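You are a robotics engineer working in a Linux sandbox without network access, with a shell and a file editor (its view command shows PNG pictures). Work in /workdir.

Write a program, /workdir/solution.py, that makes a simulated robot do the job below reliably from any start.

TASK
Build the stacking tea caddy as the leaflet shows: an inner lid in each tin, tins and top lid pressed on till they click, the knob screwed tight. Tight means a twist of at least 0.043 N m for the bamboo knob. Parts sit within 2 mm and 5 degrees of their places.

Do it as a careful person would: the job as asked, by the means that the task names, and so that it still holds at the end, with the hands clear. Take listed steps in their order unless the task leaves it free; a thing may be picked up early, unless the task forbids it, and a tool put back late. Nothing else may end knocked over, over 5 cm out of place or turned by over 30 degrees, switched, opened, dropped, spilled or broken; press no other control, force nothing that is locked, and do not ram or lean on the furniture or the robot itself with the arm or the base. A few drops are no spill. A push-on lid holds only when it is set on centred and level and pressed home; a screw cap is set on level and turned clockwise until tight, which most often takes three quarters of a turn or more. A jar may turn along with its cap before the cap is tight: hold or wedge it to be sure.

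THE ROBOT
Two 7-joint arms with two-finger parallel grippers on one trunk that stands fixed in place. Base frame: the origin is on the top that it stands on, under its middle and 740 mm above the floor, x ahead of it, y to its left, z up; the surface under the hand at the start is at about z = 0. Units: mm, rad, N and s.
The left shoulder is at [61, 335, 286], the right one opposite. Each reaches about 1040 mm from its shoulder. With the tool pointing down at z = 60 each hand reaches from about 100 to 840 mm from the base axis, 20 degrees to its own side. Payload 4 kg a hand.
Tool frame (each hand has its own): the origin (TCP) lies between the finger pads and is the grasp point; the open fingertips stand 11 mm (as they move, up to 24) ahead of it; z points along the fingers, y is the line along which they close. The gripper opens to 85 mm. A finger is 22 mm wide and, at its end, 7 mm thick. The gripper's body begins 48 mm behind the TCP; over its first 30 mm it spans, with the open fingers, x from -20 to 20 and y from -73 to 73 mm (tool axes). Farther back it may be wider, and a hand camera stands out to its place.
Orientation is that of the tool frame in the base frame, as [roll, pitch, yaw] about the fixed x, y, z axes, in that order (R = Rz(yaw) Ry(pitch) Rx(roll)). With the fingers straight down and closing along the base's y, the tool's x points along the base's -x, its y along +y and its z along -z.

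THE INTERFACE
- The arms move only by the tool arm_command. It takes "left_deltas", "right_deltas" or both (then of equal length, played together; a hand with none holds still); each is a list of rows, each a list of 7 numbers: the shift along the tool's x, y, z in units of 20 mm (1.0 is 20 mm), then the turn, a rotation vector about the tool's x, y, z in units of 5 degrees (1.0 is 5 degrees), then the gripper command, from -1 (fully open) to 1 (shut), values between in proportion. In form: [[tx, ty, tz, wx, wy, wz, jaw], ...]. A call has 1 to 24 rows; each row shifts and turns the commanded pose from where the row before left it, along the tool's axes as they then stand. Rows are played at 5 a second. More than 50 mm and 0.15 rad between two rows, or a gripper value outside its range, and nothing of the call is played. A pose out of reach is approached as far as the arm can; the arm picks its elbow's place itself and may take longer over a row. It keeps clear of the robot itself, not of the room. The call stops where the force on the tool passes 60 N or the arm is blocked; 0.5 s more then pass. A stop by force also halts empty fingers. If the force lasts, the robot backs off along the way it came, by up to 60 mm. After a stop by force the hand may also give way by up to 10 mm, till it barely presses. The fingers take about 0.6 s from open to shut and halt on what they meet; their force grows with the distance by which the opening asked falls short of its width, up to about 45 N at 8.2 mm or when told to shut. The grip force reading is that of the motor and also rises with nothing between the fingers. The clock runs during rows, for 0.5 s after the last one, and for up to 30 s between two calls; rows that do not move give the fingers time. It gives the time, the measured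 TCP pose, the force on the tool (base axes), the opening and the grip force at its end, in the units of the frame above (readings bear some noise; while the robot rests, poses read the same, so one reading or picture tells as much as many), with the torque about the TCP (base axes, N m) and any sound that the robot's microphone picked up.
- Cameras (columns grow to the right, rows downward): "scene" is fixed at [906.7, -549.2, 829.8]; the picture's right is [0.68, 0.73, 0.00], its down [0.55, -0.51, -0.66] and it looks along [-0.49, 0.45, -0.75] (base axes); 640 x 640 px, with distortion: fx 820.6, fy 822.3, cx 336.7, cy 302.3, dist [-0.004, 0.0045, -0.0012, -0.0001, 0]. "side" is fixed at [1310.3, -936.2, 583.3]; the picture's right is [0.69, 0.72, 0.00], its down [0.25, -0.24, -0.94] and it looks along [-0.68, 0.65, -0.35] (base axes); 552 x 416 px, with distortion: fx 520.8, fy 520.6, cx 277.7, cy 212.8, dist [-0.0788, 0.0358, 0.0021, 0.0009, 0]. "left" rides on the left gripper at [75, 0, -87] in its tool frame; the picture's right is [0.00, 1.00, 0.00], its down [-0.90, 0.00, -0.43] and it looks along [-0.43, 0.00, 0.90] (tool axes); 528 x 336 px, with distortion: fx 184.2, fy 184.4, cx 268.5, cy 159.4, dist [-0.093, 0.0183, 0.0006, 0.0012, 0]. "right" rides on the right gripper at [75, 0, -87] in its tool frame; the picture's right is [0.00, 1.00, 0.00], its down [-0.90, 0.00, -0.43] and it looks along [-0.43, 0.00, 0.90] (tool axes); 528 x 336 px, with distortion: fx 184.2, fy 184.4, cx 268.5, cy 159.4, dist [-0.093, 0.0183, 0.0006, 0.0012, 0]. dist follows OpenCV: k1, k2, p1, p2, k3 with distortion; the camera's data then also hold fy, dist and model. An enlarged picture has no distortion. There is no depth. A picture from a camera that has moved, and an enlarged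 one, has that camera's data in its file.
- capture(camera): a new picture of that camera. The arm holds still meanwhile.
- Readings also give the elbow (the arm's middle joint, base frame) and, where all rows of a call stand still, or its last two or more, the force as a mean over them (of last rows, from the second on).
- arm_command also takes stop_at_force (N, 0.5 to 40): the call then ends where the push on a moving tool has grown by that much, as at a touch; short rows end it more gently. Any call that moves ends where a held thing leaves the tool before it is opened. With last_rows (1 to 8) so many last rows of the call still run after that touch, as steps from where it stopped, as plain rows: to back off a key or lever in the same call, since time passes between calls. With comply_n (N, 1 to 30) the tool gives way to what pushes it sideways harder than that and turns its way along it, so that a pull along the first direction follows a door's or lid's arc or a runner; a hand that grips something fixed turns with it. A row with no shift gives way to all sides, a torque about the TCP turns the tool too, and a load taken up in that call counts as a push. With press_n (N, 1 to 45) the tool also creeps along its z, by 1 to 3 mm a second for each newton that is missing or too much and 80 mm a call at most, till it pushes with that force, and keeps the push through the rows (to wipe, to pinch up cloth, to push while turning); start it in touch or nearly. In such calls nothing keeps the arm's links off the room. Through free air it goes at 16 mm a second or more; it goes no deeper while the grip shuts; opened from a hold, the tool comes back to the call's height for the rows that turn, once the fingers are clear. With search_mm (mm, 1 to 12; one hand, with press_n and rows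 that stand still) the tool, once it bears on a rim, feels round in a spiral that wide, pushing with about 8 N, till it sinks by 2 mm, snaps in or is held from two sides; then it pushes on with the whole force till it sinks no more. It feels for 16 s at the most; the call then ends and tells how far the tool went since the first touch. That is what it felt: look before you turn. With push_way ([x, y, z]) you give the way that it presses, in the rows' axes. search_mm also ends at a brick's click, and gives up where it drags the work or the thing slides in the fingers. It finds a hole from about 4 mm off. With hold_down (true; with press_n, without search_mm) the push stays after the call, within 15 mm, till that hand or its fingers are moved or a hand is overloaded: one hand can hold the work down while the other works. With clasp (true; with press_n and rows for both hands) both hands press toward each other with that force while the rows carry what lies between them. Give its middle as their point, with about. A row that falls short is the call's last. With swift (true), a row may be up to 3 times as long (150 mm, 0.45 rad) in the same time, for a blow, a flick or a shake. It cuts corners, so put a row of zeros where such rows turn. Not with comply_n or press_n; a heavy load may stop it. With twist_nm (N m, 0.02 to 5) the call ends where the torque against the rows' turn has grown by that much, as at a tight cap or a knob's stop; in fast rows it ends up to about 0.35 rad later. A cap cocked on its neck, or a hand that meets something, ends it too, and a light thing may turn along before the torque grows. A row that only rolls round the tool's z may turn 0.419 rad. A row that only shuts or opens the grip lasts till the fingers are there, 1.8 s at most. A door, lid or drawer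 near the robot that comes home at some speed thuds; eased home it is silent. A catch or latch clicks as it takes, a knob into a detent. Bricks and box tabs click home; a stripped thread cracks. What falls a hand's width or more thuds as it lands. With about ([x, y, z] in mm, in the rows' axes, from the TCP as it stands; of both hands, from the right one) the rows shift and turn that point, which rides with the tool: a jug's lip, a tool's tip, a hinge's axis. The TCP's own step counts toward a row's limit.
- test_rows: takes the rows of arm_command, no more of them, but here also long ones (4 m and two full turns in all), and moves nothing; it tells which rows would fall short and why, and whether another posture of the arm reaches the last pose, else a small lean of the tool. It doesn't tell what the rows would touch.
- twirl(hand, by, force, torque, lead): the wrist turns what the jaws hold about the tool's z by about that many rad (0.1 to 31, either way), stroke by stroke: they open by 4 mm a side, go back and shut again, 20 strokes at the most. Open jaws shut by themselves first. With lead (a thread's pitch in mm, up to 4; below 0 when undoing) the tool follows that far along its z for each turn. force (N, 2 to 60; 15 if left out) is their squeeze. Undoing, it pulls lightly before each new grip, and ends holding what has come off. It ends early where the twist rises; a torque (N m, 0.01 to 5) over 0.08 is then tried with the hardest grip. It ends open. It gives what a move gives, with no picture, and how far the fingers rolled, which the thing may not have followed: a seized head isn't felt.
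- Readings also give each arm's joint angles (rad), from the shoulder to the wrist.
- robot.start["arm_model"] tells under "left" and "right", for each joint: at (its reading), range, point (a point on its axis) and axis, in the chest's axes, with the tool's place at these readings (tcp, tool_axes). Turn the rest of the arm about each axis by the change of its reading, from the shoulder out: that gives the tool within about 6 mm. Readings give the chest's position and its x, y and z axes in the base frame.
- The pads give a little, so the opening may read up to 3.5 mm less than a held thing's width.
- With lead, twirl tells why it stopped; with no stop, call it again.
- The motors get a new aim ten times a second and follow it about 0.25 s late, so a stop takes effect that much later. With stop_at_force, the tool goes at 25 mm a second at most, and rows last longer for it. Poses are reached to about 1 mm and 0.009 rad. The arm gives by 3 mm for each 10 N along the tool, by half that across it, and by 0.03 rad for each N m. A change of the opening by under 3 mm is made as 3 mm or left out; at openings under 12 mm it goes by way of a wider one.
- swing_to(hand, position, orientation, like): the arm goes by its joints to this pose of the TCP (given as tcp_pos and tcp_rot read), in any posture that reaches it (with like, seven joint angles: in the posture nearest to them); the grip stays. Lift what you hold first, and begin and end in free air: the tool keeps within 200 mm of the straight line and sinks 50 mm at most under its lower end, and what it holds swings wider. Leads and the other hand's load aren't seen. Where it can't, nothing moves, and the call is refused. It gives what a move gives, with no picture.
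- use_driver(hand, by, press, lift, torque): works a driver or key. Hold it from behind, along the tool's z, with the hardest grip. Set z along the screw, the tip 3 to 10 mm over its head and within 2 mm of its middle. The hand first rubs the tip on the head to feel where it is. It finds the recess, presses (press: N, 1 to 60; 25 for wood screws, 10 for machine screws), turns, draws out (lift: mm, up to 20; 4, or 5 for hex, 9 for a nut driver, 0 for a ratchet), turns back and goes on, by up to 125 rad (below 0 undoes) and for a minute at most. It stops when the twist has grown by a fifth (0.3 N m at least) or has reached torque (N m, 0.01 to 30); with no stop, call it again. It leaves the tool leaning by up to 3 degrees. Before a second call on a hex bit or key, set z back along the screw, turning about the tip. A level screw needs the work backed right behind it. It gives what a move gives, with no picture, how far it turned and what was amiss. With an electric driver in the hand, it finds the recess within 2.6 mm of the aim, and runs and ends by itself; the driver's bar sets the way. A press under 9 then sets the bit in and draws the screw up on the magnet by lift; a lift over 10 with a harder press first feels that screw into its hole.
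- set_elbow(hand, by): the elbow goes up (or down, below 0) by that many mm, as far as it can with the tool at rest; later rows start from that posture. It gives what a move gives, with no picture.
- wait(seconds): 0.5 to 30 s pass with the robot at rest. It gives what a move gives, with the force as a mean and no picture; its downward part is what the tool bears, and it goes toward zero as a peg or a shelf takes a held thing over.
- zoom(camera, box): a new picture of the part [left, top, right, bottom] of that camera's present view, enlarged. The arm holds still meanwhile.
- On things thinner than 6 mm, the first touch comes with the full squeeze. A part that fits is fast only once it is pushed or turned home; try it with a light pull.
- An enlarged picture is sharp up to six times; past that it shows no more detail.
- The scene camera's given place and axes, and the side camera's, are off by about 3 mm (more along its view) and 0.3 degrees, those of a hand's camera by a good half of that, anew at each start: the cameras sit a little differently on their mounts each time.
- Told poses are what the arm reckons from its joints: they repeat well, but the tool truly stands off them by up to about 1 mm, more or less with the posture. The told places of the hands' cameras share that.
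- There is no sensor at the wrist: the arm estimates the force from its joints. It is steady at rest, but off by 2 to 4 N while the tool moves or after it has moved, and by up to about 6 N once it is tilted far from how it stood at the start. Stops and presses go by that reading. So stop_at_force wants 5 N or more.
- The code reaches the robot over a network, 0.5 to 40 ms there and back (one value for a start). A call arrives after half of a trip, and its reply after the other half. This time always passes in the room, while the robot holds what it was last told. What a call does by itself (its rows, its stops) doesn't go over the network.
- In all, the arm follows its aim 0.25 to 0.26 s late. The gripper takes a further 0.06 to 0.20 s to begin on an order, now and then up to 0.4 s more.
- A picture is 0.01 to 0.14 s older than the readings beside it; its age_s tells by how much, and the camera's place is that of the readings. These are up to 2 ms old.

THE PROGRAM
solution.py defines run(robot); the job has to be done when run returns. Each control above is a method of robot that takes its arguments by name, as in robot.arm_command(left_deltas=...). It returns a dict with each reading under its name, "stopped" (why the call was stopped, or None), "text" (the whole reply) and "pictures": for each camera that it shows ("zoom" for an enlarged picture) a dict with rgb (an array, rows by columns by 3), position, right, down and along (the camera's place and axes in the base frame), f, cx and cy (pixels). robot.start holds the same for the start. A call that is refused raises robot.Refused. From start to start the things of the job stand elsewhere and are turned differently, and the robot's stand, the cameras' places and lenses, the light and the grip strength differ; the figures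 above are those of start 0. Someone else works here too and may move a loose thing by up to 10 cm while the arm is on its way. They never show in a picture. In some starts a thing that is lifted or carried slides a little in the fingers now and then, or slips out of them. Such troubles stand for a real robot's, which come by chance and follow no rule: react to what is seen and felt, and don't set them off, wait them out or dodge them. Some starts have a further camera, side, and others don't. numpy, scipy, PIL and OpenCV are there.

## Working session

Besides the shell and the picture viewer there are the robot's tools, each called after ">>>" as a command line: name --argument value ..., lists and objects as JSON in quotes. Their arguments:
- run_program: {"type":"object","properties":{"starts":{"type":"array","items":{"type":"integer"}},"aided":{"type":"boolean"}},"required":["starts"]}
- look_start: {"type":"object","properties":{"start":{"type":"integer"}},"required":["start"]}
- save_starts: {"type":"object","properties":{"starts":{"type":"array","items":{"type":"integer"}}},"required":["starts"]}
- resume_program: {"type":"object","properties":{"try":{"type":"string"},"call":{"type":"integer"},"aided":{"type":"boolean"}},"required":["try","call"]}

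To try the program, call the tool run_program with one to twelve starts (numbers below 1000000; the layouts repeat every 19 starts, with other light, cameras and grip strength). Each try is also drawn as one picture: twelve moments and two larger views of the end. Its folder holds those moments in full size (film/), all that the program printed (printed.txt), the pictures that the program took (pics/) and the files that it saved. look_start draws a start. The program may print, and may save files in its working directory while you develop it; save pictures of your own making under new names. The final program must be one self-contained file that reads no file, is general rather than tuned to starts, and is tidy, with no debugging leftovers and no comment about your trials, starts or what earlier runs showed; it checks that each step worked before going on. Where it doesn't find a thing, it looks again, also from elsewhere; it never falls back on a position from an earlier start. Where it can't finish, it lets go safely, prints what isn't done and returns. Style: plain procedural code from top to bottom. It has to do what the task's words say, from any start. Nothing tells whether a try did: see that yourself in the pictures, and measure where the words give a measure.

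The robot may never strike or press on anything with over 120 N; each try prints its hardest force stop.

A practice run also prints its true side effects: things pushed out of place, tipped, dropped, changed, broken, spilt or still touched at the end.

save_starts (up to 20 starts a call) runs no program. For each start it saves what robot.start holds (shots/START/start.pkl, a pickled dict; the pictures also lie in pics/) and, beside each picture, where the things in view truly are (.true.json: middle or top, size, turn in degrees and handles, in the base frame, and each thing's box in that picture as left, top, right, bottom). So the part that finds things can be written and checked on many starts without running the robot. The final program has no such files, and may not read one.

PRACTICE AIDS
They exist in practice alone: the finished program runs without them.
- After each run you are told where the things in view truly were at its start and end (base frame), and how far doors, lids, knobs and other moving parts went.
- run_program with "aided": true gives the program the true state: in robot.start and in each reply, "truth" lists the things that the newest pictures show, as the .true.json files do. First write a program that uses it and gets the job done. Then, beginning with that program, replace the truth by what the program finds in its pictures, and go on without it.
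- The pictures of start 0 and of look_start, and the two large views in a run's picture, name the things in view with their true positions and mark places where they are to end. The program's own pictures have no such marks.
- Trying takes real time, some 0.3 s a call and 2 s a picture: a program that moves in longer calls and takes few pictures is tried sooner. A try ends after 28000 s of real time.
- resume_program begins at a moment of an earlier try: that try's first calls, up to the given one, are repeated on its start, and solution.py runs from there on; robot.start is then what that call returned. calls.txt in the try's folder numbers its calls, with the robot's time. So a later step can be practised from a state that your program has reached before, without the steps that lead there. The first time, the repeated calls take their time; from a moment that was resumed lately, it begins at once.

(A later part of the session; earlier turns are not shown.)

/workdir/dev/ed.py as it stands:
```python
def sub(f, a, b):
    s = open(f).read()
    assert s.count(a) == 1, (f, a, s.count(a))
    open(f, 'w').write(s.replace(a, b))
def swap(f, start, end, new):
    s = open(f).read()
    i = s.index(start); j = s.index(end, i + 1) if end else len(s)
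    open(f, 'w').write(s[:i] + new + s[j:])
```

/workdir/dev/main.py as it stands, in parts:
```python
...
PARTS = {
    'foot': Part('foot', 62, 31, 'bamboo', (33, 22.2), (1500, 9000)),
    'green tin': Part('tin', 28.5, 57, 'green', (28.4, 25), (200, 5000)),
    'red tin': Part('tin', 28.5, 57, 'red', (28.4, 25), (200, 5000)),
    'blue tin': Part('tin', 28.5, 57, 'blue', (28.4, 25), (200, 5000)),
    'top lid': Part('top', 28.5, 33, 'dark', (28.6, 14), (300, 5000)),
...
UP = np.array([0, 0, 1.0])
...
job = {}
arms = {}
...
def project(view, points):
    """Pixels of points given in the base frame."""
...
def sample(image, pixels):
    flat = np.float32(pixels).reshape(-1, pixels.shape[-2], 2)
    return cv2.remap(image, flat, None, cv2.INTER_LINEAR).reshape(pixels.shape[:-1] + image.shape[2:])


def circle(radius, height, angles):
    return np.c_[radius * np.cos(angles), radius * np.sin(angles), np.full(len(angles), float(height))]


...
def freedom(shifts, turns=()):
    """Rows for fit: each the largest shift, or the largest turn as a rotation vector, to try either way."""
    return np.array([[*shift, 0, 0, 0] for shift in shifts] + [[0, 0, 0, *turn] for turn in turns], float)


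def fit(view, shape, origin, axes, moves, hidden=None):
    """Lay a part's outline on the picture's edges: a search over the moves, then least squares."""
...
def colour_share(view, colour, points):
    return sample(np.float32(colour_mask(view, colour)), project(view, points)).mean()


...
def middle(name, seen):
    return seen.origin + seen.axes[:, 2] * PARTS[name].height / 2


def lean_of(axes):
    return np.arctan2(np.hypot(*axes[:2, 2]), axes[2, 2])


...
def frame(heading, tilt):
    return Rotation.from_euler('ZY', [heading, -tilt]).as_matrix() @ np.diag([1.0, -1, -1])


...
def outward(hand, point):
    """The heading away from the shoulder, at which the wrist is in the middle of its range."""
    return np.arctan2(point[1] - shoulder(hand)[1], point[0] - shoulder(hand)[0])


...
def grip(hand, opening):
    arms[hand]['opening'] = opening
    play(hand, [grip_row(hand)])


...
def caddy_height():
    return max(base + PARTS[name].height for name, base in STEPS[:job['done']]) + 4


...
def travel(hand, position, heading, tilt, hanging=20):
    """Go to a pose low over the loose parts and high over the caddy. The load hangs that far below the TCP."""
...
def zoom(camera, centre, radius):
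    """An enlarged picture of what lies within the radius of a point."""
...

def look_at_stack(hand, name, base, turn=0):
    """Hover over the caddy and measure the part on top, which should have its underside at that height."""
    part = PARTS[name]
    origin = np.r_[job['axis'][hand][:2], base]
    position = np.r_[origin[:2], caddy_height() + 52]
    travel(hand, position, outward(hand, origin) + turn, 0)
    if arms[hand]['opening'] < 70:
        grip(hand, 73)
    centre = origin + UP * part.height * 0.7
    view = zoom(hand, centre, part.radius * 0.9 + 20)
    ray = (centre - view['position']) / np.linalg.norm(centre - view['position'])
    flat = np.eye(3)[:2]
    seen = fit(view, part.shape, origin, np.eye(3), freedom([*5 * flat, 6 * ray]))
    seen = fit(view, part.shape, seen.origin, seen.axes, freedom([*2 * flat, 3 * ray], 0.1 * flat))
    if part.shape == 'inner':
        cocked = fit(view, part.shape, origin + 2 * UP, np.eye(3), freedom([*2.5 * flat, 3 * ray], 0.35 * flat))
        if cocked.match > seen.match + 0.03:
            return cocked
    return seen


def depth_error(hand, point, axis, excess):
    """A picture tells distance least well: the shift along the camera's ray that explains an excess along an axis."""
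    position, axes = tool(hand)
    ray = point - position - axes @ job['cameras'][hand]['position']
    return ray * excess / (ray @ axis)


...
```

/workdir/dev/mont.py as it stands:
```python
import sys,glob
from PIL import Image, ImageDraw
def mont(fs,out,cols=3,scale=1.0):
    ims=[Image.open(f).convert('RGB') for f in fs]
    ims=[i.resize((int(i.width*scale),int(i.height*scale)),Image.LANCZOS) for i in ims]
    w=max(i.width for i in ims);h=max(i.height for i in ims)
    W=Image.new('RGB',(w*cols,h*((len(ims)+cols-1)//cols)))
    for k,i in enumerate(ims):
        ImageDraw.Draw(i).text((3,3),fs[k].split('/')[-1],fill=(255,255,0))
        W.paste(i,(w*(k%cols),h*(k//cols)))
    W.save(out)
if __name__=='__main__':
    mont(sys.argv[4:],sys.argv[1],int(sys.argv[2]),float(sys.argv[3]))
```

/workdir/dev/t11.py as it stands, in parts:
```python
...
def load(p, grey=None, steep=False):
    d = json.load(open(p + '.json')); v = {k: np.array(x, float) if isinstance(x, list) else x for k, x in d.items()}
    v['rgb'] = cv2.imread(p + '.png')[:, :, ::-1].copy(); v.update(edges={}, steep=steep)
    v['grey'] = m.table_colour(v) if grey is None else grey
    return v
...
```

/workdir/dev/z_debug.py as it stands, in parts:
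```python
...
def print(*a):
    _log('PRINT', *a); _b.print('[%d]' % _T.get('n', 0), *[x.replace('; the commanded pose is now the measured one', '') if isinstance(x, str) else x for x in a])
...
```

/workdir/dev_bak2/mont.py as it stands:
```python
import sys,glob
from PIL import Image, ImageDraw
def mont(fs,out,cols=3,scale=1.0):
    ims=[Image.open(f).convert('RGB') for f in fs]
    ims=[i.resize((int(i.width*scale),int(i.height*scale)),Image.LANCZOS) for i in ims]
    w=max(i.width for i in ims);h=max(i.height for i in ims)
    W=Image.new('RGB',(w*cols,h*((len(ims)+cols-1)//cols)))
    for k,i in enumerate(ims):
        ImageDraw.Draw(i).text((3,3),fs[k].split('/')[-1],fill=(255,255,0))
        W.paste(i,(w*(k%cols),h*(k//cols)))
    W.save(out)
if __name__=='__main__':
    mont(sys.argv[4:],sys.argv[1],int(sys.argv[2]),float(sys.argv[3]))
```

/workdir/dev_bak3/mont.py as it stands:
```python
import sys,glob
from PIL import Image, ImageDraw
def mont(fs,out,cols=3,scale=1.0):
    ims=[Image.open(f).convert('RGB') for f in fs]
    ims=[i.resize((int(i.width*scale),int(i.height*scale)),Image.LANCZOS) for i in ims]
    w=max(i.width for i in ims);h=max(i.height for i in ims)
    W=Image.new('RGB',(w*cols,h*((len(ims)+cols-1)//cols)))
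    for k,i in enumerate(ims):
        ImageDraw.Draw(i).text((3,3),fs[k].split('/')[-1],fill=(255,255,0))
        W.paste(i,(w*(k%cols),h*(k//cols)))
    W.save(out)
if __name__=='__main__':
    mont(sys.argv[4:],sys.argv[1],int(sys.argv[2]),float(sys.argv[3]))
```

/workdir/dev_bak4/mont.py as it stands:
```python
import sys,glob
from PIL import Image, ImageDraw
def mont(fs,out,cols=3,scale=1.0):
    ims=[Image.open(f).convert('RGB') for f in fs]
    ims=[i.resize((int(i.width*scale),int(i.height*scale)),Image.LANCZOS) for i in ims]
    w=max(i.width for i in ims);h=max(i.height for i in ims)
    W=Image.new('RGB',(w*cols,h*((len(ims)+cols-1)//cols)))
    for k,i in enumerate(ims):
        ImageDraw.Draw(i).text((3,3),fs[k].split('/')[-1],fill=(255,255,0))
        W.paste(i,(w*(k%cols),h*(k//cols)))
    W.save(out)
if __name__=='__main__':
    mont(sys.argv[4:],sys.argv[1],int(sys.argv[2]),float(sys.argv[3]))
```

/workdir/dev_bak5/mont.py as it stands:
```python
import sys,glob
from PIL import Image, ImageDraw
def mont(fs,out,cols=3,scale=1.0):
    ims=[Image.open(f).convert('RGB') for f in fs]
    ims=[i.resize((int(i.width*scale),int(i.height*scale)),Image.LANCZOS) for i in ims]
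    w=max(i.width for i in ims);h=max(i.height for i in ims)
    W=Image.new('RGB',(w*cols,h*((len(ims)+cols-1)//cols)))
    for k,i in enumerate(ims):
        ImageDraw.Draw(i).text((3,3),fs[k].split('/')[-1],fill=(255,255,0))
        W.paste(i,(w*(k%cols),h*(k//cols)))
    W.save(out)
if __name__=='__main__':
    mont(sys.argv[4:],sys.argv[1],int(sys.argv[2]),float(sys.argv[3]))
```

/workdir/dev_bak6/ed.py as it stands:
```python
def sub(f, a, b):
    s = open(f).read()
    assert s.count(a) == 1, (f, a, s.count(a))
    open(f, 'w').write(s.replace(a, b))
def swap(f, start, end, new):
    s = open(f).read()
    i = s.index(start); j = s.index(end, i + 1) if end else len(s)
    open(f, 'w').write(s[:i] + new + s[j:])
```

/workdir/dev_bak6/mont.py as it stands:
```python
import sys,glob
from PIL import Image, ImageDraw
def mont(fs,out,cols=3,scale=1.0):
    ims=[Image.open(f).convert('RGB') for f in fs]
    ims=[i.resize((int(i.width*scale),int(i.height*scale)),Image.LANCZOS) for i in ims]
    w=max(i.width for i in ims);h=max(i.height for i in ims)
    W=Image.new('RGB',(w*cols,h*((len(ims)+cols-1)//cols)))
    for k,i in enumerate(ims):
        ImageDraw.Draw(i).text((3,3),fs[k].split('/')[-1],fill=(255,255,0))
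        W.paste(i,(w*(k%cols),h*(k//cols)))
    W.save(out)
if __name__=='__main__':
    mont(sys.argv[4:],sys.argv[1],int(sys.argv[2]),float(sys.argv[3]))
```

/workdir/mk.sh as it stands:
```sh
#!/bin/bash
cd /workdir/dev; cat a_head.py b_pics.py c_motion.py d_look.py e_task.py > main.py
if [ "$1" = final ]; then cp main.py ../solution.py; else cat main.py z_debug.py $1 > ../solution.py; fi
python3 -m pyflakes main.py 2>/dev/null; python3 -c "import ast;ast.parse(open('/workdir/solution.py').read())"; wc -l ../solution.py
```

```bash
cd /workdir; d=$(ls -d runs/*_start2019 | tail -1); grep  "EDGE\|ODD\|TOUCH\|stack\|!!" $d/log.txt | sed 's/ J \[.*//' | cut -c1-130
```

```text
[101 231]   ODD [('red stacking tin', 101, 3)]
[101 231]   stack right red tin m 0.62 [517.  -51.1  -0.3] tilt 2.2 err [-0.4 -0.1 -1.8] tilt 3
[107 239]   TOUCH 1 91 proud 2.9
[130 270]   TOUCH 1 91 proud 2.5
[153 302]   TOUCH 1 91 proud 2.5
[180 346]   ODD [('inner lid', 83, 11)]
[180 346]   stack right red tin m 0.21 [521.  -49.2  -4. ] tilt 5.1 err [269.9  49.2  66.6] tilt 0
[182 348]   stack right red tin m 0.24 [521.  -48.9  -5.4] tilt 5.0 err [270.2  49.1  65.2] tilt 0
[184 352]   stack right red tin m 0.20 [521.  -48.4  -3.8] tilt 4.9 err [269.8  50.1  66.8] tilt 0
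[186 354]   stack right inner lid m 0.53 [518.4 -50.9  -0. ] tilt 9.5 err [-0.1 -0.4 -1.8] tilt 11
[188 357]   stack right inner lid m 0.52 [519.2 -50.5   1.9] tilt 10.0 err [ 0.7 -0.   0.2] tilt 11
[190 360]   stack right inner lid m 0.58 [518.3 -50.4   0.5] tilt 10.7 err [-0.1  0.  -1.2] tilt 11
[201 384]   ODD []
[201 384]   stack right inner lid m 0.33 [523.8 -48.6   5.8] tilt 3.4 err [ -5.4 143.5  79. ] tilt 0
[203 386]   stack right inner lid m 0.27 [522.5 -46.6   2.7] tilt 20.0 err [ -7.7 144.6  76.2] tilt 0
[205 390]   stack right inner lid m 0.32 [522.6 -50.2   5.5] tilt 2.3 err [ -6.4 141.7  78.7] tilt 0
[207 392]   stack right green tin m 0.58 [518.5 -50.6  -1.2] tilt 0.3 err [-0.6  0.4 -1.7] tilt 0
[221 416]   EDGE 24.4 True short 0.6 F [-0.5 -0.9  1.6] False
[225 420]   stack right inner lid m 0.59 [518.9 -50.6   0.5] tilt 2.4 err [1.1 0.4 0.7] tilt 0
[239 444]   EDGE 26.5 True short -0.1 F [0.  0.5 0.3] False
[242 447]   stack right red tin m 0.63 [519.2 -50.3  -1.2] tilt 0.7 err [ 0.  -0.2 -1.7] tilt 0
[248 455]   TOUCH 1 91 proud 1.9
[257 466]   !! heard: snap
[262 472]   stack right red tin m 0.62 [519.  -50.5  -1.2] tilt 0.6 err [-0.1 -0.5 -1.7] tilt 0
[276 494]   EDGE 24.4 False short 8.7 F [0.6 0.2 1. ] True
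[283 507]   stack right inner lid m 0.30 [521.8 -48.4   4.5] tilt 3.3 err [ -7.  142.7 125.7] tilt 0
[285 509]   stack right inner lid m 0.27 [523.4 -45.6   1. ] tilt 24.6 err [ -6.8 144.2 122.6] tilt 0
[287 512]   stack right inner lid m 0.29 [522.3 -49.6   4.8] tilt 2.7 err [ -6.5 141.3 126. ] tilt 0
[289 515]   stack right red tin m 0.64 [519.7 -50.1  -1.3] tilt 0.5 err [-0.4 -0.1 -1.8] tilt 0
[306 537]   ODD [('inner lid', 135, 44)]
[306 537]   stack right inner lid m 0.29 [524.8 -45.4   7.4] tilt 4.7 err [ 1.8 -1.7  1.6] tilt 44
[308 540]   stack right inner lid m 0.33 [524.  -43.4   8.1] tilt 3.1 err [0.8 0.7 2.3] tilt 44
[310 543]   stack right inner lid m 0.27 [519.8 -50.6   2.6] tilt 6.0 err [-2.8 -6.4 -3.2] tilt 44
[312 546]   stack right red tin m 0.48 [519.7 -50.   -1.5] tilt 0.4 err [-0.4  0.  -2. ] tilt 0
[323 575]   stack right red tin m 0.47 [519.4 -50.1  -1.5] tilt 0.4 err [-0.7 -0.2 -2. ] tilt 0
[335 594]   EDGE 24.4 False short 21.7 F [-0.2 -0.6  0.9] True
[342 606]   ODD [('inner lid', 132, 40)]
[342 606]   stack right inner lid m 0.37 [518.8 -50.7  -1.4] tilt 3.6 err [-1.1 -1.5 -4.2] tilt 40
[344 609]   stack right inner lid m 0.36 [519.8 -50.1   1. ] tilt 4.6 err [ 0.  -0.9 -1.8] tilt 40
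[346 612]   stack right inner lid m 0.41 [520.6 -50.8   2.4] tilt 5.7 err [ 0.9 -1.5 -0.4] tilt 40
[348 615]   stack right red tin m 0.56 [519.5 -50.   -1.4] tilt 0.5 err [-0.7  0.1 -1.9] tilt 0
[366 658]   stack right red tin m 0.56 [519.3 -50.1  -1.3] tilt 0.4 err [-0.8 -0.  -1.8] tilt 0
[378 677]   EDGE 24.4 False short 20.3 F [0.3 1.3 2.6] True
[385 690]   ODD [('inner lid', 131, 37)]
[385 690]   stack right inner lid m 0.39 [519.  -50.8  -1.7] tilt 3.9 err [-1.  -1.6 -3.5] tilt 37
[387 692]   stack right inner lid m 0.40 [520.1 -50.2   0.8] tilt 5.3 err [ 0.3 -0.9 -0.9] tilt 37
[389 696]   stack right inner lid m 0.41 [520.6 -50.8   2.5] tilt 6.4 err [ 0.8 -1.4  0.7] tilt 37
[391 698]   stack right red tin m 0.56 [519.2 -49.9  -1.5] tilt 1.2 err [-1.   0.2 -2. ] tilt 0
[409 742]   stack right red tin m 0.56 [519.8 -49.9  -1.6] tilt 0.4 err [-0.3  0.1 -2.1] tilt 0
[421 760]   EDGE 24.4 False short 20.0 F [ 1.2 -0.7  2.1] True
[428 773]   stack right inner lid m 0.40 [519.2 -50.9  -1.7] tilt 3.6 err [-0.8 -1.6 -3.5] tilt 37
[430 775]   stack right inner lid m 0.38 [520.  -50.8  -0.4] tilt 4.0 err [ 0.1 -1.6 -2.2] tilt 37
[432 779]   stack right inner lid m 0.40 [520.9 -50.8   2.1] tilt 5.7 err [ 1.  -1.5  0.3] tilt 37
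[434 781]   stack right red tin m 0.57 [519.6 -49.8  -1.3] tilt 0.3 err [-0.4  0.2 -1.8] tilt 0
[451 825]   stack right red tin m 0.57 [519.5 -49.8  -1.2] tilt 0.4 err [-0.6  0.2 -1.7] tilt 0
[463 844]   EDGE 24.4 False short 19.7 F [0.7 0.2 1.1] True
[470 857]   ODD [('inner lid', 130, 36)]
[470 857]   stack right inner lid m 0.43 [518.6 -50.8  -3.6] tilt 6.1 err [-1.5 -1.4 -4.4] tilt 36
[472 860]   stack right inner lid m 0.40 [520.3 -49.8   1.2] tilt 5.6 err [ 0.5 -0.5  0.5] tilt 36
[474 863]   stack right inner lid m 0.40 [520.6 -50.9   0.9] tilt 4.5 err [ 0.7 -1.6  0.1] tilt 36
[481 877]   ODD [('inner lid', 133, 31)]
[481 877]   stack right inner lid m 0.38 [526.  -47.5   6.8] tilt 1.7 err [0.9 1.6 3. ] tilt 31
[483 880]   stack right inner lid m 0.28 [522.7 -49.9   0.7] tilt 3.9 err [-2.1 -0.8 -3.1] tilt 31
[485 883]   stack right inner lid m 0.36 [526.  -49.    6.3] tilt 2.8 err [1.1 0.2 2.5] tilt 31
[487 886]   stack right red tin m 0.50 [520.7 -49.8  -1.4] tilt 0.4 err [-0.4  0.1 -1.9] tilt 0
[505 933]   stack right red tin m 0.50 [520.6 -49.6  -1.4] tilt 0.4 err [-0.5  0.3 -1.9] tilt 0
[517 952]   EDGE 24.4 False short 20.9 F [-0.1 -0.1  0.7] True
[524 964]   ODD [('inner lid', 132, 31)]
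[524 964]   stack right inner lid m 0.41 [525.  -48.    5.1] tilt 1.1 err [0.9 1.  2.3] tilt 31
[526 967]   stack right inner lid m 0.34 [524.6 -44.7   9.3] tilt 1.6 err [0.7 4.4 6.5] tilt 31
[528 970]   stack right inner lid m 0.38 [525.4 -48.9   6.8] tilt 1.4 err [1.6 0.1 4. ] tilt 31
[530 973]   stack right red tin m 0.53 [520.6 -49.8  -1.2] tilt 0.4 err [-0.5  0.2 -1.7] tilt 0
[547 1016]   stack right red tin m 0.53 [520.5 -49.9  -1.3] tilt 0.5 err [-0.6  0.1 -1.8] tilt 0
[559 1035]   EDGE 24.4 False short 20.4 F [ 0.8 -0.6  2.8] True
[566 1047]   stack right inner lid m 0.44 [524.8 -48.    5. ] tilt 1.0 err [1.8 1.1 2.2] tilt 31
[568 1050]   stack right inner lid m 0.35 [522.  -49.5   2.4] tilt 18.4 err [ 0.2 -0.4 -0.2] tilt 31
[570 1053]   stack right inner lid m 0.41 [522.8 -49.3   3.1] tilt 1.9 err [-0.  -0.3  0.3] tilt 31
```

```bash
cd /workdir/dev; python3 - <<'E'
from ed import *
swap('d_look.py', "def look_at_stack(", "def depth_error(", '''def fit_on_stack(view, name, origin):
    """The part on top of the caddy. An inner lid that isn't clearly level may be cocked in the tin's mouth."""
    part, flat = PARTS[name], np.eye(3)[:2]
    ray = origin + UP * part.height * 0.7 - view['position']
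    ray /= np.linalg.norm(ray)
    seen = fit(view, part.shape, origin, np.eye(3), freedom([*5 * flat, 6 * ray]))
    seen = fit(view, part.shape, seen.origin, seen.axes, freedom([*2 * flat, 3 * ray], 0.1 * flat))
    if name != 'inner lid':
        return seen
    fits = [fit(view, part.shape, origin + 2 * UP, np.eye(3), freedom([*2.5 * flat, 3 * ray], 0.35 * flat))]
    for yaw, lean in product(range(0, 360, 30), [25, 40] if max(seen.match, fits[0].match) < 0.52 else []):
        axes = Rotation.from_euler('ZY', [yaw, lean], degrees=True).as_matrix()
        cocked = fit(view, part.shape, origin + 9 * UP - 6 * axes[:, 2], axes, freedom([*6 * flat, 4 * ray]))
        fits.append(fit(view, part.shape, cocked.origin, axes, freedom([*1.5 * flat, 2 * ray], 0.14 * flat)))
    cocked = max(fits, key=lambda other: other.match)
    return cocked if cocked.match > seen.match + 0.03 else seen


def look_at_stack(hand, name, base, turn=0):
    """Hover over the caddy and measure the part on top, which should have its underside at that height."""
    part = PARTS[name]
    origin = np.r_[job['axis'][hand][:2], base]
    travel(hand, np.r_[origin[:2], caddy_height() + 52], outward(hand, origin) + turn, 0)
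    if arms[hand]['opening'] < 70:
        grip(hand, 73)
    return fit_on_stack(zoom(hand, origin + UP * part.height * 0.7, part.radius * 0.9 + 20), name, origin)


''')
E
cd ..; ./mk.sh >/dev/null; cat > dev/t13.py <<'E'
import sys, time, glob, re, zlib, pickle; sys.path.insert(0, '/workdir/dev')
import main as m, numpy as np, json, cv2
np.set_printoptions(precision=1, suppress=True)
R = '/workdir/runs/073_start2019/'
j, a, now, _ = pickle.loads(zlib.decompress(open('/workdir/runs/064_start2019/state_99_red_tin70.bin', 'rb').read()))
pics = sorted(glob.glob(R + 'pics/*_zoom.png'))
calls = [int(l.split()[0]) for l in open(R + 'calls.txt') if l.split()[-1] == 'zoom' and int(l.split()[0]) > 127]
assert len(calls) == len(pics), (len(calls), len(pics))
P = dict(zip(calls, pics))
for n, turn, base, tag in [(186, 0, 73, 11), (201, 0, 73, None), (203, .6, 73, None), (283, 0, 121, None), (285, .6, 121, None), (287, -.6, 121, None), (306, 0, 121, 44), (308, .6, 121, 44), (310, -.6, 121, 44), (342, 0, 121, 40), (344, .6, 121, 40), (346, -.6, 121, 40), (481, 0, 121, 31), (483, .6, 121, 31), (485, -.6, 121, 31), (570, -.6, 121, 31)]:
    p = P[n + 28][:-4]
    d = json.load(open(p + '.json')); v = {k: np.array(x, float) if isinstance(x, list) else x for k, x in d.items()}
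    v['rgb'] = cv2.imread(p + '.png')[:, :, ::-1].copy(); v.update(edges={})
    o = np.array([519.8, -50, base]); v['position'] = v['position'] + m.frame(m.outward('right', o) + turn, 0) @ a['right']['mount error']
    t = time.time(); s = m.fit_on_stack(v, 'inner lid', o)
    print(n, p[-8:], 'true', tag, 'm %.2f' % s.match, m.middle('inner lid', s), 'lean %.0f' % np.degrees(m.lean_of(s.axes)), 'dir %.0f' % np.degrees(np.arctan2(s.axes[1, 2], s.axes[0, 2])), '%.1fs' % (time.time() - t))
E
python3 dev/t13.py
```

```text
Traceback (most recent call last):
  File "/workdir/dev/t13.py", line 8, in <module>
    assert len(calls) == len(pics), (len(calls), len(pics))
           ^^^^^^^^^^^^^^^^^^^^^^^
AssertionError: (104, 105)
```

```bash
cd /workdir; sed -i 's/^assert.*/pics = pics[1:]/' dev/t13.py; python3 dev/t13.py
```

```text
186 253_zoom true 11 m 0.53 [518.9 -50.4  81.2] lean 9 dir -137 0.1s
201 270_zoom true None m 0.47 [527.4 -45.7  87.5] lean 40 dir 32 0.9s
203 272_zoom true None m 0.36 [523.1 -41.9  88.5] lean 39 dir 67 1.0s
283 356_zoom true None m 0.47 [528.6 -45.  135.8] lean 41 dir 30 1.0s
285 358_zoom true None m 0.40 [524.7 -41.3 136.3] lean 39 dir 64 0.9s
287 360_zoom true None m 0.42 [529.1 -50.2 135.1] lean 42 dir -5 0.9s
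306 379_zoom true 44 m 0.46 [522.  -44.7 131.5] lean 44 dir -119 0.9s
308 381_zoom true 44 m 0.47 [523.  -45.6 132.2] lean 44 dir -119 0.9s
310 384_zoom true 44 m 0.52 [521.6 -44.1 131.9] lean 44 dir -118 1.0s
342 417_zoom true 40 m 0.47 [519.5 -49.3 129.1] lean 40 dir -122 0.8s
344 419_zoom true 40 m 0.48 [520.4 -49.5 129.9] lean 40 dir -123 0.9s
346 421_zoom true 40 m 0.50 [519.6 -48.7 129.5] lean 41 dir -123 0.9s
481 559_zoom true 31 m 0.51 [524.7 -48.4 131.9] lean 30 dir -162 0.9s
483 561_zoom true 31 m 0.49 [525.1 -48.5 132.5] lean 30 dir -162 0.9s
485 563_zoom true 31 m 0.49 [524.7 -48.3 132.4] lean 30 dir -162 0.9s
570 650_zoom true 31 m 0.50 [523.1 -48.5 131. ] lean 31 dir -160 0.9s
```

```bash
cd /workdir; cat >> dev/t13.py <<'E'
    v['grey'] = j['grey']['right']; v['steep'] = True
    pts = s.origin + np.vstack([m.circle(3.5, 16.4, np.arange(0, 6.2, .5)), m.circle(0, 16.4, [0])]) @ s.axes.T
    ring = s.origin + m.circle(15, 1.2, np.arange(0, 6.2, .3)) @ s.axes.T
    print('      knob', np.round(100 * m.sample(v['rgb'], m.project(v, pts)).mean() / v['grey'].mean()), 'dark %.2f' % m.colour_share(v, 'dark', pts), 'dish', np.round(100 * np.median(m.sample(v['rgb'], m.project(v, ring))) / v['grey'].mean()))
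E
python3 dev/t13.py | paste - - | cut -c1-140; p=runs/073_start2019/pics; python3 dev/mont.py /tmp/m.png 4 0.55 $p/356_zoom.png $p/379_zoom.png $p/417_zoom.png $p/559_zoom.png
```

```text
186 253_zoom true 11 m 0.53 [518.9 -50.4  81.2] lean 9 dir -137 0.1s	      knob 25.0 dark 1.00 dish 89.0
201 270_zoom true None m 0.47 [527.4 -45.7  87.5] lean 40 dir 32 0.9s	      knob 185.0 dark 0.00 dish 83.0
203 272_zoom true None m 0.36 [523.1 -41.9  88.5] lean 39 dir 67 0.9s	      knob 133.0 dark 0.00 dish 85.0
283 356_zoom true None m 0.47 [528.6 -45.  135.8] lean 41 dir 30 1.0s	      knob 196.0 dark 0.00 dish 84.0
285 358_zoom true None m 0.40 [524.7 -41.3 136.3] lean 39 dir 64 0.9s	      knob 152.0 dark 0.00 dish 91.0
287 360_zoom true None m 0.42 [529.1 -50.2 135.1] lean 42 dir -5 0.9s	      knob 193.0 dark 0.00 dish 68.0
306 379_zoom true 44 m 0.46 [522.  -44.7 131.5] lean 44 dir -119 0.9s	      knob 21.0 dark 1.00 dish 67.0
308 381_zoom true 44 m 0.47 [523.  -45.6 132.2] lean 44 dir -119 0.9s	      knob 20.0 dark 1.00 dish 65.0
310 384_zoom true 44 m 0.52 [521.6 -44.1 131.9] lean 44 dir -118 1.0s	      knob 19.0 dark 1.00 dish 61.0
342 417_zoom true 40 m 0.47 [519.5 -49.3 129.1] lean 40 dir -122 0.9s	      knob 23.0 dark 1.00 dish 69.0
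344 419_zoom true 40 m 0.48 [520.4 -49.5 129.9] lean 40 dir -123 0.9s	      knob 19.0 dark 1.00 dish 63.0
346 421_zoom true 40 m 0.50 [519.6 -48.7 129.5] lean 41 dir -123 0.9s	      knob 22.0 dark 1.00 dish 68.0
481 559_zoom true 31 m 0.51 [524.7 -48.4 131.9] lean 30 dir -162 1.2s	      knob 20.0 dark 1.00 dish 63.0
483 561_zoom true 31 m 0.49 [525.1 -48.5 132.5] lean 30 dir -162 0.9s	      knob 16.0 dark 1.00 dish 52.0
485 563_zoom true 31 m 0.49 [524.7 -48.3 132.4] lean 30 dir -162 0.9s	      knob 21.0 dark 1.00 dish 81.0
570 650_zoom true 31 m 0.50 [523.1 -48.5 131. ] lean 31 dir -160 0.9s	      knob 23.0 dark 1.00 dish 81.0
```

View /tmp/m.png

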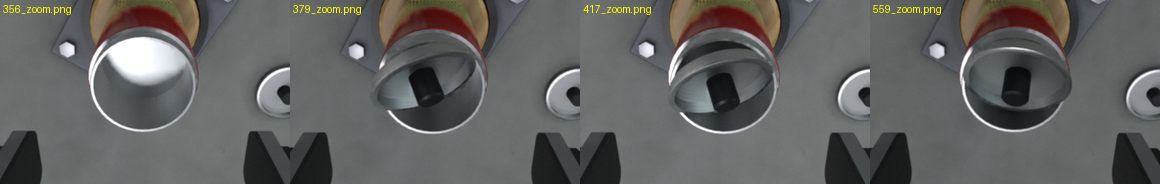

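```bash
cd /workdir; cat mk.sh res.sh; wc -l dev/*.py; cat dev/a_head.py dev/b_pics.py
```

```text
#!/bin/bash
cd /workdir/dev; cat a_head.py b_pics.py c_motion.py d_look.py e_task.py > main.py
if [ "$1" = final ]; then cp main.py ../solution.py; else cat main.py z_debug.py $1 > ../solution.py; fi
python3 -m pyflakes main.py 2>/dev/null; python3 -c "import ast;ast.parse(open('/workdir/solution.py').read())"; wc -l ../solution.py
#!/bin/bash
# res.sh statefile extra.py : solution.py that resumes from a saved state
cd /workdir; ./mk.sh $2 >/dev/null
echo "_BLOB='$(base64 -w0 $1)'" >> solution.py
    88 dev/a_head.py
   212 dev/b_pics.py
   244 dev/c_motion.py
   177 dev/d_look.py
    17 dev/dbg.py
    62 dev/det.py
    44 dev/e1.py
    14 dev/e10.py
    20 dev/e11.py
    33 dev/e12.py
    62 dev/e2.py
    28 dev/e3.py
    21 dev/e4.py
    53 dev/e5.py
    78 dev/e6.py
    14 dev/e7.py
    19 dev/e8.py
    18 dev/e9.py
   494 dev/e_task.py
     8 dev/ed.py
    25 dev/geo.py
    21 dev/kin.py
    66 dev/lib0.py
    94 dev/lib1.py
   132 dev/lib2.py
  1215 dev/main.py
    13 dev/mont.py
    13 dev/pj.py
    13 dev/t1.py
    19 dev/t11.py
    13 dev/t12.py
    20 dev/t13.py
    12 dev/t2.py
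    43 dev/t3.py
    23 dev/t4.py
    27 dev/t5.py
     8 dev/t6.py
    15 dev/t7.py
    15 dev/t8.py
    23 dev/t9.py
   192 dev/vd.py
   130 dev/vis.py
    22 dev/x1.py
    49 dev/x10.py
    11 dev/x11.py
    20 dev/x12.py
    15 dev/x13.py
     4 dev/x14.py
    19 dev/x15.py
    18 dev/x16.py
    12 dev/x2.py
     7 dev/x3.py
    12 dev/x4.py
     6 dev/x5.py
    12 dev/x6.py
    21 dev/x7.py
    46 dev/x8.py
    46 dev/x9.py
    99 dev/z_debug.py
  4257 total
"""Builds the stacking tea caddy: three tins with inner lids, the top lid and the screwed-on knob.

Lengths are in mm, angles in rad. A hand's pose is (position, heading, tilt): the heading is the side that its
camera stands out to, and a tilt above 0 points the fingers that way. A part's pose is the middle of its
underside (origin) and its axes.
"""
from collections import namedtuple
from contextlib import suppress
from itertools import product

import cv2
import numpy as np
from scipy.spatial.transform import Rotation

# Turned shapes as (radius, height): the section, the rings that show as edges, those that show only from below,
# and the upright walls. rests: the leans, in degrees, at which the shape can lie on the table.
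SHAPES = {
    'foot': dict(section=[(0, 6), (50, 6), (50, 14.5), (42, 14.5), (42, 19.4), (39, 22.2), (26, 22.2), (26, 30.3),
                          (25, 31.2), (0, 31.2)],
                 rings=[(42, 19.4), (39, 22.2), (26, 22.2), (26, 30.3), (25, 31.2)],
                 below=[], walls=[], rests=[]),
    'tin': dict(section=[(0, 19), (26.4, 19), (26.4, 0), (28.4, 0), (28.4, 47.6), (25.8, 48), (25.8, 57), (24.6, 57),
                         (24.6, 21), (0, 21)],
                rings=[(28.5, 0), (28.5, 2.5), (28.1, 47.8), (26, 48), (25.8, 57), (24.6, 57)],
                below=[(26.8, 0), (26.4, 19)], walls=[(28.4, 0, 48), (25.8, 48, 57)], rests=[90, 180]),
    'inner': dict(section=[(0, 0), (24.4, 0), (24.4, 6), (25.6, 6), (25.6, 7.2), (23, 7.2), (23, 1.2), (6.5, 1.2),
                           (6.5, 15.4), (5.4, 16.4), (0, 16.4)],
                  rings=[(25.7, 7), (23, 7.2), (23, 1.2), (6.5, 1.5), (6.5, 15.4)],
                  below=[(23.3, 0)], walls=[(6.5, 1.2, 15.4)], rests=[154, 180]),
    'top': dict(section=[(0, 21), (26.6, 21), (26.6, 0), (28.6, 0), (28.6, 21), (26.6, 23), (3, 23), (3, 32), (2, 33),
                         (0, 33)],
                rings=[(28.6, 0), (28.6, 2.5), (28.6, 21), (26.6, 23), (3, 23.2), (3, 32), (2, 33)],
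                below=[(27, 0), (26.6, 21)], walls=[(28.6, 0, 21), (3, 23, 32)], rests=[90, 158]),
    'knob': dict(section=[(0, 0), (9, 0), (9, 7.5), (14, 11), (14, 22), (11, 25), (0, 25)],
                 rings=[(9, 0), (14, 11), (14, 22), (11, 25)],
                 below=[(3.3, 0), (9, 7.5)], walls=[(9, 0, 7.5), (14, 11, 22)], rests=[62, 90, 180]),
}

# ring: a (radius, height) that has the colour; patch: least and largest area of that colour in view.
Part = namedtuple('Part', 'shape radius height colour ring patch')
PARTS = {
    'foot': Part('foot', 62, 31, 'bamboo', (33, 22.2), (1500, 9000)),
    'green tin': Part('tin', 28.5, 57, 'green', (28.4, 25), (200, 5000)),
    'red tin': Part('tin', 28.5, 57, 'red', (28.4, 25), (200, 5000)),
    'blue tin': Part('tin', 28.5, 57, 'blue', (28.4, 25), (200, 5000)),
    'top lid': Part('top', 28.5, 33, 'dark', (28.6, 14), (300, 5000)),
    'knob': Part('knob', 14, 25, 'bamboo', (12.5, 23.5), (200, 1300)),
    'inner lid': Part('inner', 26, 16.4, 'dark', (6.5, 10), (50, 900)),
}

# level: the height on the part at which the pads take it; depth: how far ahead of the TCP that point lies;
# floor: the lowest that a fingertip may go; proud: how far above its place the part rests until it is pressed or
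# screwed home; press: the opening and the height at which the fingertips press it home.
Grip = namedtuple('Grip', 'width opening level depth floor proud press')
GRIPS = {
    'tin': Grip(57, 73, 36, 6, 3, 2, (1, 21)),
    'inner': Grip(13, 25, 11, 19, 3.5, 0, None),
    'rim': Grip(51, 67, 4, 13, 2.5, 0, None),
    'top': Grip(57, 73, 12, 10, 2.5, 2, (36, 23)),
    'knob': Grip(28, 44, 16.5, 12, 2.5, 6.5, None),
}

# How a part goes on edge first. radius: that of its edge; dip: the edge's height over its seat while it slides;
# clear, push, end: how far outward of its place the edge is as it dips, as it bears on the wall, and at the end.
Entry = namedtuple('Entry', 'radius dip clear push end')
PLUG, SKIRT = Entry(24.4, 2, -4, 3.5, 0), Entry(26.5, 5, 4, -1.2, -0.6)

# The leaflet's steps, each with the height of the part's underside in the finished caddy.
STEPS = [('foot', 0), ('green tin', 22), ('inner lid', 73), ('red tin', 70), ('inner lid', 121), ('blue tin', 118),
         ('inner lid', 169), ('top lid', 166), ('knob', 189)]

SIDE = {'left': 1, 'right': -1}
OTHER = {'left': 'right', 'right': 'left'}
UP = np.array([0, 0, 1.0])
USUAL_POSTURE = np.array([-0.76, 0, 0, 1.57, 0, 1.57, 0])
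GOOD_MATCH, SURE_MATCH = 0.33, 0.42
HOME = 1.6  # how far above its height a part may be felt and still count as down in its seat
TIGHT = 0.07  # N m: the 0.043 that the knob needs, and a margin for the noise of the readings

Seen = namedtuple('Seen', 'match origin axes')
job = {}
arms = {}


class Trouble(Exception):
    """A step did not go as planned."""


# ---------------------------------------------------------------- pictures

def project(view, points):
    """Pixels of points given in the base frame."""
    d = points - view['position']
    depth = np.maximum(d @ view['along'], 1.0)
    x, y = d @ view['right'] / depth, d @ view['down'] / depth
    if 'dist' in view:
        k1, k2, p1, p2, k3 = view['dist']
        r2 = x * x + y * y
        gain = 1 + r2 * (k1 + r2 * (k2 + r2 * k3))
        x, y = x * gain + 2 * p1 * x * y + p2 * (r2 + 2 * x * x), y * gain + p1 * (r2 + 2 * y * y) + 2 * p2 * x * y
    return np.stack([view['cx'] + view['f'] * x, view['cy'] + view.get('fy', view['f']) * y], -1)


def on_plane(view, pixel, z):
    """The point at height z that a pixel looks at."""
    lens = np.array([[view['f'], 0, view['cx']], [0, view.get('fy', view['f']), view['cy']], [0, 0, 1]])
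    x, y = cv2.undistortPoints(np.array([[pixel]], float), lens, view.get('dist')).ravel()
    ray = view['along'] + x * view['right'] + y * view['down']
    return view['position'] + ray * (z - view['position'][2]) / min(ray[2], -1e-6)


def sample(image, pixels):
    flat = np.float32(pixels).reshape(-1, pixels.shape[-2], 2)
    return cv2.remap(image, flat, None, cv2.INTER_LINEAR).reshape(pixels.shape[:-1] + image.shape[2:])


def circle(radius, height, angles):
    return np.c_[radius * np.cos(angles), radius * np.sin(angles), np.full(len(angles), float(height))]


def outline(shape, eye):
    """Edge points of a part that can be seen from the eye, and their tangents, all in the part's frame."""
    points, tangents = [], []
    for r, z in SHAPES[shape]['rings'] + (SHAPES[shape]['below'] if eye[2] < 0 else []):
        angles = np.linspace(0, 2 * np.pi, int(12 + 1.6 * r), endpoint=False)
        points.append(circle(r, z, angles))
        tangents.append(circle(1, 0, angles + np.pi / 2))
    for r, low, high in SHAPES[shape]['walls']:
        if np.hypot(*eye[:2]) > r + 0.3 * abs(eye[2]):
            angles = np.arctan2(eye[1], eye[0]) + np.array([-1, 1]) * np.arccos(r / np.hypot(*eye[:2]))
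            for z in np.arange(low + 1, high, 3.0):
                points.append(circle(r, z, angles))
                tangents.append([UP, UP])
    points, tangents = np.vstack(points), np.vstack(tangents)
    solid = np.zeros((600, 600), np.uint8)
    cv2.fillPoly(solid, [np.int32(np.array(SHAPES[shape]['section']) * 8 + [0, 8])], 1)
    solid = cv2.erode(solid, np.ones((5, 5), np.uint8))
    rays = (eye - points) / np.linalg.norm(eye - points, axis=1, keepdims=True)
    steps = points[:, None] + rays[:, None] * np.arange(0.5, 80, 0.5)[:, None]
    cells = np.clip([steps[..., 2] * 8 + 8, np.hypot(steps[..., 0], steps[..., 1]) * 8], 0, 599).astype(int)
    visible = ~solid[cells[0], cells[1]].any(1)
    return points[visible], tangents[visible]


def edge_field(view, blur):
    """Each pixel's edge as a vector: its length the strength (0 to 1), its angle twice the edge's."""
    blur = round(blur * 4) / 4
    if blur not in view['edges']:
        image = cv2.GaussianBlur(np.sqrt(view['rgb'].astype(np.float32) + 4), (0, 0), blur)
        gx, gy = (cv2.Sobel(image, -1, *way, scale=blur / 8) for way in ((1, 0), (0, 1)))
        field = np.dstack([(gy * gy - gx * gx).mean(2), -2 * (gx * gy).mean(2)])
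        size = np.sqrt(np.linalg.norm(field, axis=2, keepdims=True)) + 1e-6
        view['edges'][blur] = field / size / (size + 0.25)
    return view['edges'][blur]


def freedom(shifts, turns=()):
    """Rows for fit: each the largest shift, or the largest turn as a rotation vector, to try either way."""
    return np.array([[*shift, 0, 0, 0] for shift in shifts] + [[0, 0, 0, *turn] for turn in turns], float)


def fit(view, shape, origin, axes, moves, hidden=None):
    """Lay a part's outline on the picture's edges: a search over the moves, then least squares."""
    points, tangents = outline(shape, (view['position'] - origin) @ axes)
    if hidden:
        visible = ~hidden(origin + points @ axes.T)
        points, tangents = points[visible], tangents[visible]
    count = len(moves)

    def posed(amounts):
        change = np.atleast_2d(amounts) @ moves
        turned = Rotation.from_rotvec(change[:, 3:]).as_matrix() @ axes
        return origin + change[:, :3] + (axes - turned)[:, :, 2] * points[:, 2].mean(), turned

    def drawn(amounts):
        origins, turned = posed(amounts)
        world = origins[:, None] + points @ turned.transpose(0, 2, 1)
        pixels = project(view, world)
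        way = project(view, world + 0.1 * tangents @ turned.transpose(0, 2, 1)) - pixels
        return pixels, np.arctan2(way[..., 1], way[..., 0])

    def strength(blur, pixels, angles):
        edges = sample(edge_field(view, blur), pixels)
        return edges[..., 0] * np.cos(2 * angles) + edges[..., 1] * np.sin(2 * angles)

    scale = view['f'] / np.linalg.norm(origin - view['position'])
    travel = np.linalg.norm(drawn(np.eye(count))[0] - drawn(np.zeros(count))[0], axis=2).mean(1)
    coarse, fine = max(0.8, 0.8 * scale), max(0.7, 0.25 * scale)
    while np.prod(2 * (travel // coarse) + 1) > 4000:
        coarse *= 1.1
    grid = np.stack(np.meshgrid(*[np.arange(-n, n + 1) / max(n, 1) for n in travel // coarse]), -1).reshape(-1, count)
    results = []
    for amounts in grid[np.argsort(-strength(coarse, *drawn(grid)).mean(1))[:4]]:
        for window in np.repeat([coarse, 0.5 * coarse + 0.5 * fine, fine], 4) + 0.3:
            pixels, angles = drawn(amounts + np.vstack([np.zeros(count), 0.01 * np.eye(count)]))
            normals = np.c_[-np.sin(angles[0]), np.cos(angles[0])]
            offsets = np.linspace(-2.5, 2.5, 21)[:, None] * window
            across = np.maximum(strength(fine, pixels[0] + offsets[..., None] * normals, angles[0]), 0)
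            across *= np.exp(-0.25 * (offsets / window) ** 2)
            slopes = ((pixels[1:] - pixels[0]) * normals).sum(2) / 0.01
            weighted = slopes * across.max(0)
            amounts = amounts + np.linalg.solve(weighted @ slopes.T + 2 * np.eye(count),
                                                weighted @ offsets[across.argmax(0), 0] - 2 * amounts)
        origins, turned = posed(amounts)
        results.append(Seen(strength(fine, *drawn(amounts)).mean(), origins[0], turned[0]))
    return max(results, key=lambda seen: seen.match)


def table_colour(view):
    """The middle colour of the picture where it shows the table, against which other colours are judged."""
    spots = np.stack(np.meshgrid(np.arange(80, 900, 10.0), np.arange(-250, 250, 10.0), [0.0]), -1).reshape(-1, 3)
    pixels = project(view, spots)
    inside = ((pixels > 0) & (pixels < np.array(view['rgb'].shape[1::-1]) - 1)).all(1)
    inside &= (spots - view['position']) @ view['along'] > 0.5 * np.linalg.norm(spots - view['position'], axis=1)
    return np.median(sample(view['rgb'], pixels[inside]) if inside.sum() > 20 else view['rgb'].reshape(-1, 3), 0) + 1


def colour_mask(view, colour):
    """Where the picture has that colour. The tins' glossy walls look paler when seen steeply from above."""
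    smooth = cv2.GaussianBlur(view['rgb'].astype(np.float32), (0, 0), 0.6)
    r, g, b = (smooth / view['grey'] + 0.03).transpose(2, 0, 1)
    pale = 0.45 if view['steep'] else 1
    if colour == 'green':
        return (g > 1.35 ** pale * r) & (g > 1.2 ** pale * b)
    if colour == 'red':
        return (r > 1.65 ** pale * g) & (r > 1.65 ** pale * b)
    if colour == 'blue':
        return (b > 1.6 ** pale * r) & (b > 1.35 ** pale * g)
    if colour == 'bamboo':
        return (r > 1.3 * b) & (g > 1.13 * b) & (r > 1.06 * g) & (r < 1.55 * g) & (r > 0.45)
    if colour == 'dark':
        return np.maximum(np.maximum(r, g), b) < 0.62
    if colour == 'bright':
        return np.minimum(np.minimum(r, g), b) > 1.3
    return (g > 0.5) & (g < 1.3) & (abs(r - b) < 0.2 * g)


def colour_share(view, colour, points):
    return sample(np.float32(colour_mask(view, colour)), project(view, points)).mean()


def patches(view, name):
    """Places on the table where the picture has a patch of the part's colour and size. After a mishap, a lid may
    lie with its bright underside up."""
    part, places = PARTS[name], []
    kinds = [(part.colour, *part.patch)] + [('bright', 300, 5000)] * (job['mishap'] and 'lid' in name)
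    for colour, least, largest in kinds:
        _, _, stats, centres = cv2.connectedComponentsWithStats(np.uint8(colour_mask(view, colour)))
        for area, centre in zip(stats[1:, cv2.CC_STAT_AREA], centres[1:]):
            place = on_plane(view, centre, part.ring[1])
            ray = place - view['position']
            size = area * (ray @ view['along']) ** 3 / view['f'] ** 2 / np.linalg.norm(ray)
            if least < size < largest and 0 < place[0] < 1050 and abs(place[1]) < 520:
                places.append(place * [1, 1, 0])
    return places


def middle(name, seen):
    return seen.origin + seen.axes[:, 2] * PARTS[name].height / 2


def lean_of(axes):
    return np.arctan2(np.hypot(*axes[:2, 2]), axes[2, 2])


def resting_height(shape, axes):
    """How high a part's origin is when it rests on the table with these axes."""
    return max(r * np.hypot(*axes[:2, 2]) - z * axes[2, 2] for r, z in SHAPES[shape]['section'])


def colours_agree(view, name, seen):
    """Whether the part has its colour where it should show, and the table lies around it."""
    part = PARTS[name]
    eye = (view['position'] - seen.origin) @ seen.axes
    ring = seen.origin + circle(*part.ring, np.arctan2(eye[1], eye[0]) + np.linspace(-0.9, 0.9, 15)) @ seen.axes.T
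    around = middle(name, seen) * [1, 1, 0] + circle(part.radius * 1.3 + 9, 0, np.arange(0, 2 * np.pi, 0.15))
    wall_hidden = np.hypot(*eye[:2]) < part.radius + 0.25 * abs(eye[2])
    hidden = {'tin': wall_hidden, 'top': wall_hidden and eye[2] < 0, 'inner': eye[2] < 0}.get(part.shape)
    return (hidden or colour_share(view, part.colour, ring) > 0.4) and colour_share(view, 'table', around) > 0.3


def recognise(view, name, place, span):
    """The part as it stands or lies within span of a place on the table. After a mishap it may be upturned too;
    undersides are much alike, so their match is marked down."""
    part = PARTS[name]
    best = Seen(0, place, np.eye(3))
    for lean in [0] + SHAPES[part.shape]['rests']:
        if lean and not job['mishap'] and (lean > 90 or best.match > 0.45 and best.axes[2, 2] == 1):
            break
        moves = freedom(span * np.eye(3)[:2], [0.27 * UP] if lean % 180 else [])
        for yaw in range(0, 360, 30) if lean % 180 else [0]:
            axes = Rotation.from_euler('ZY', [yaw, lean], degrees=True).as_matrix()
            origin = np.r_[place[:2] - axes[:2, 2] * part.height / 2, resting_height(part.shape, axes) if lean else 0]
            seen = fit(view, part.shape, origin, axes, moves)
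            seen = seen._replace(match=seen.match - 0.1 * (lean > 90))
            if seen.match > best.match + 0.03 * (best.axes[2, 2] == 1) and colours_agree(view, name, seen):
                best = seen
    return best
```

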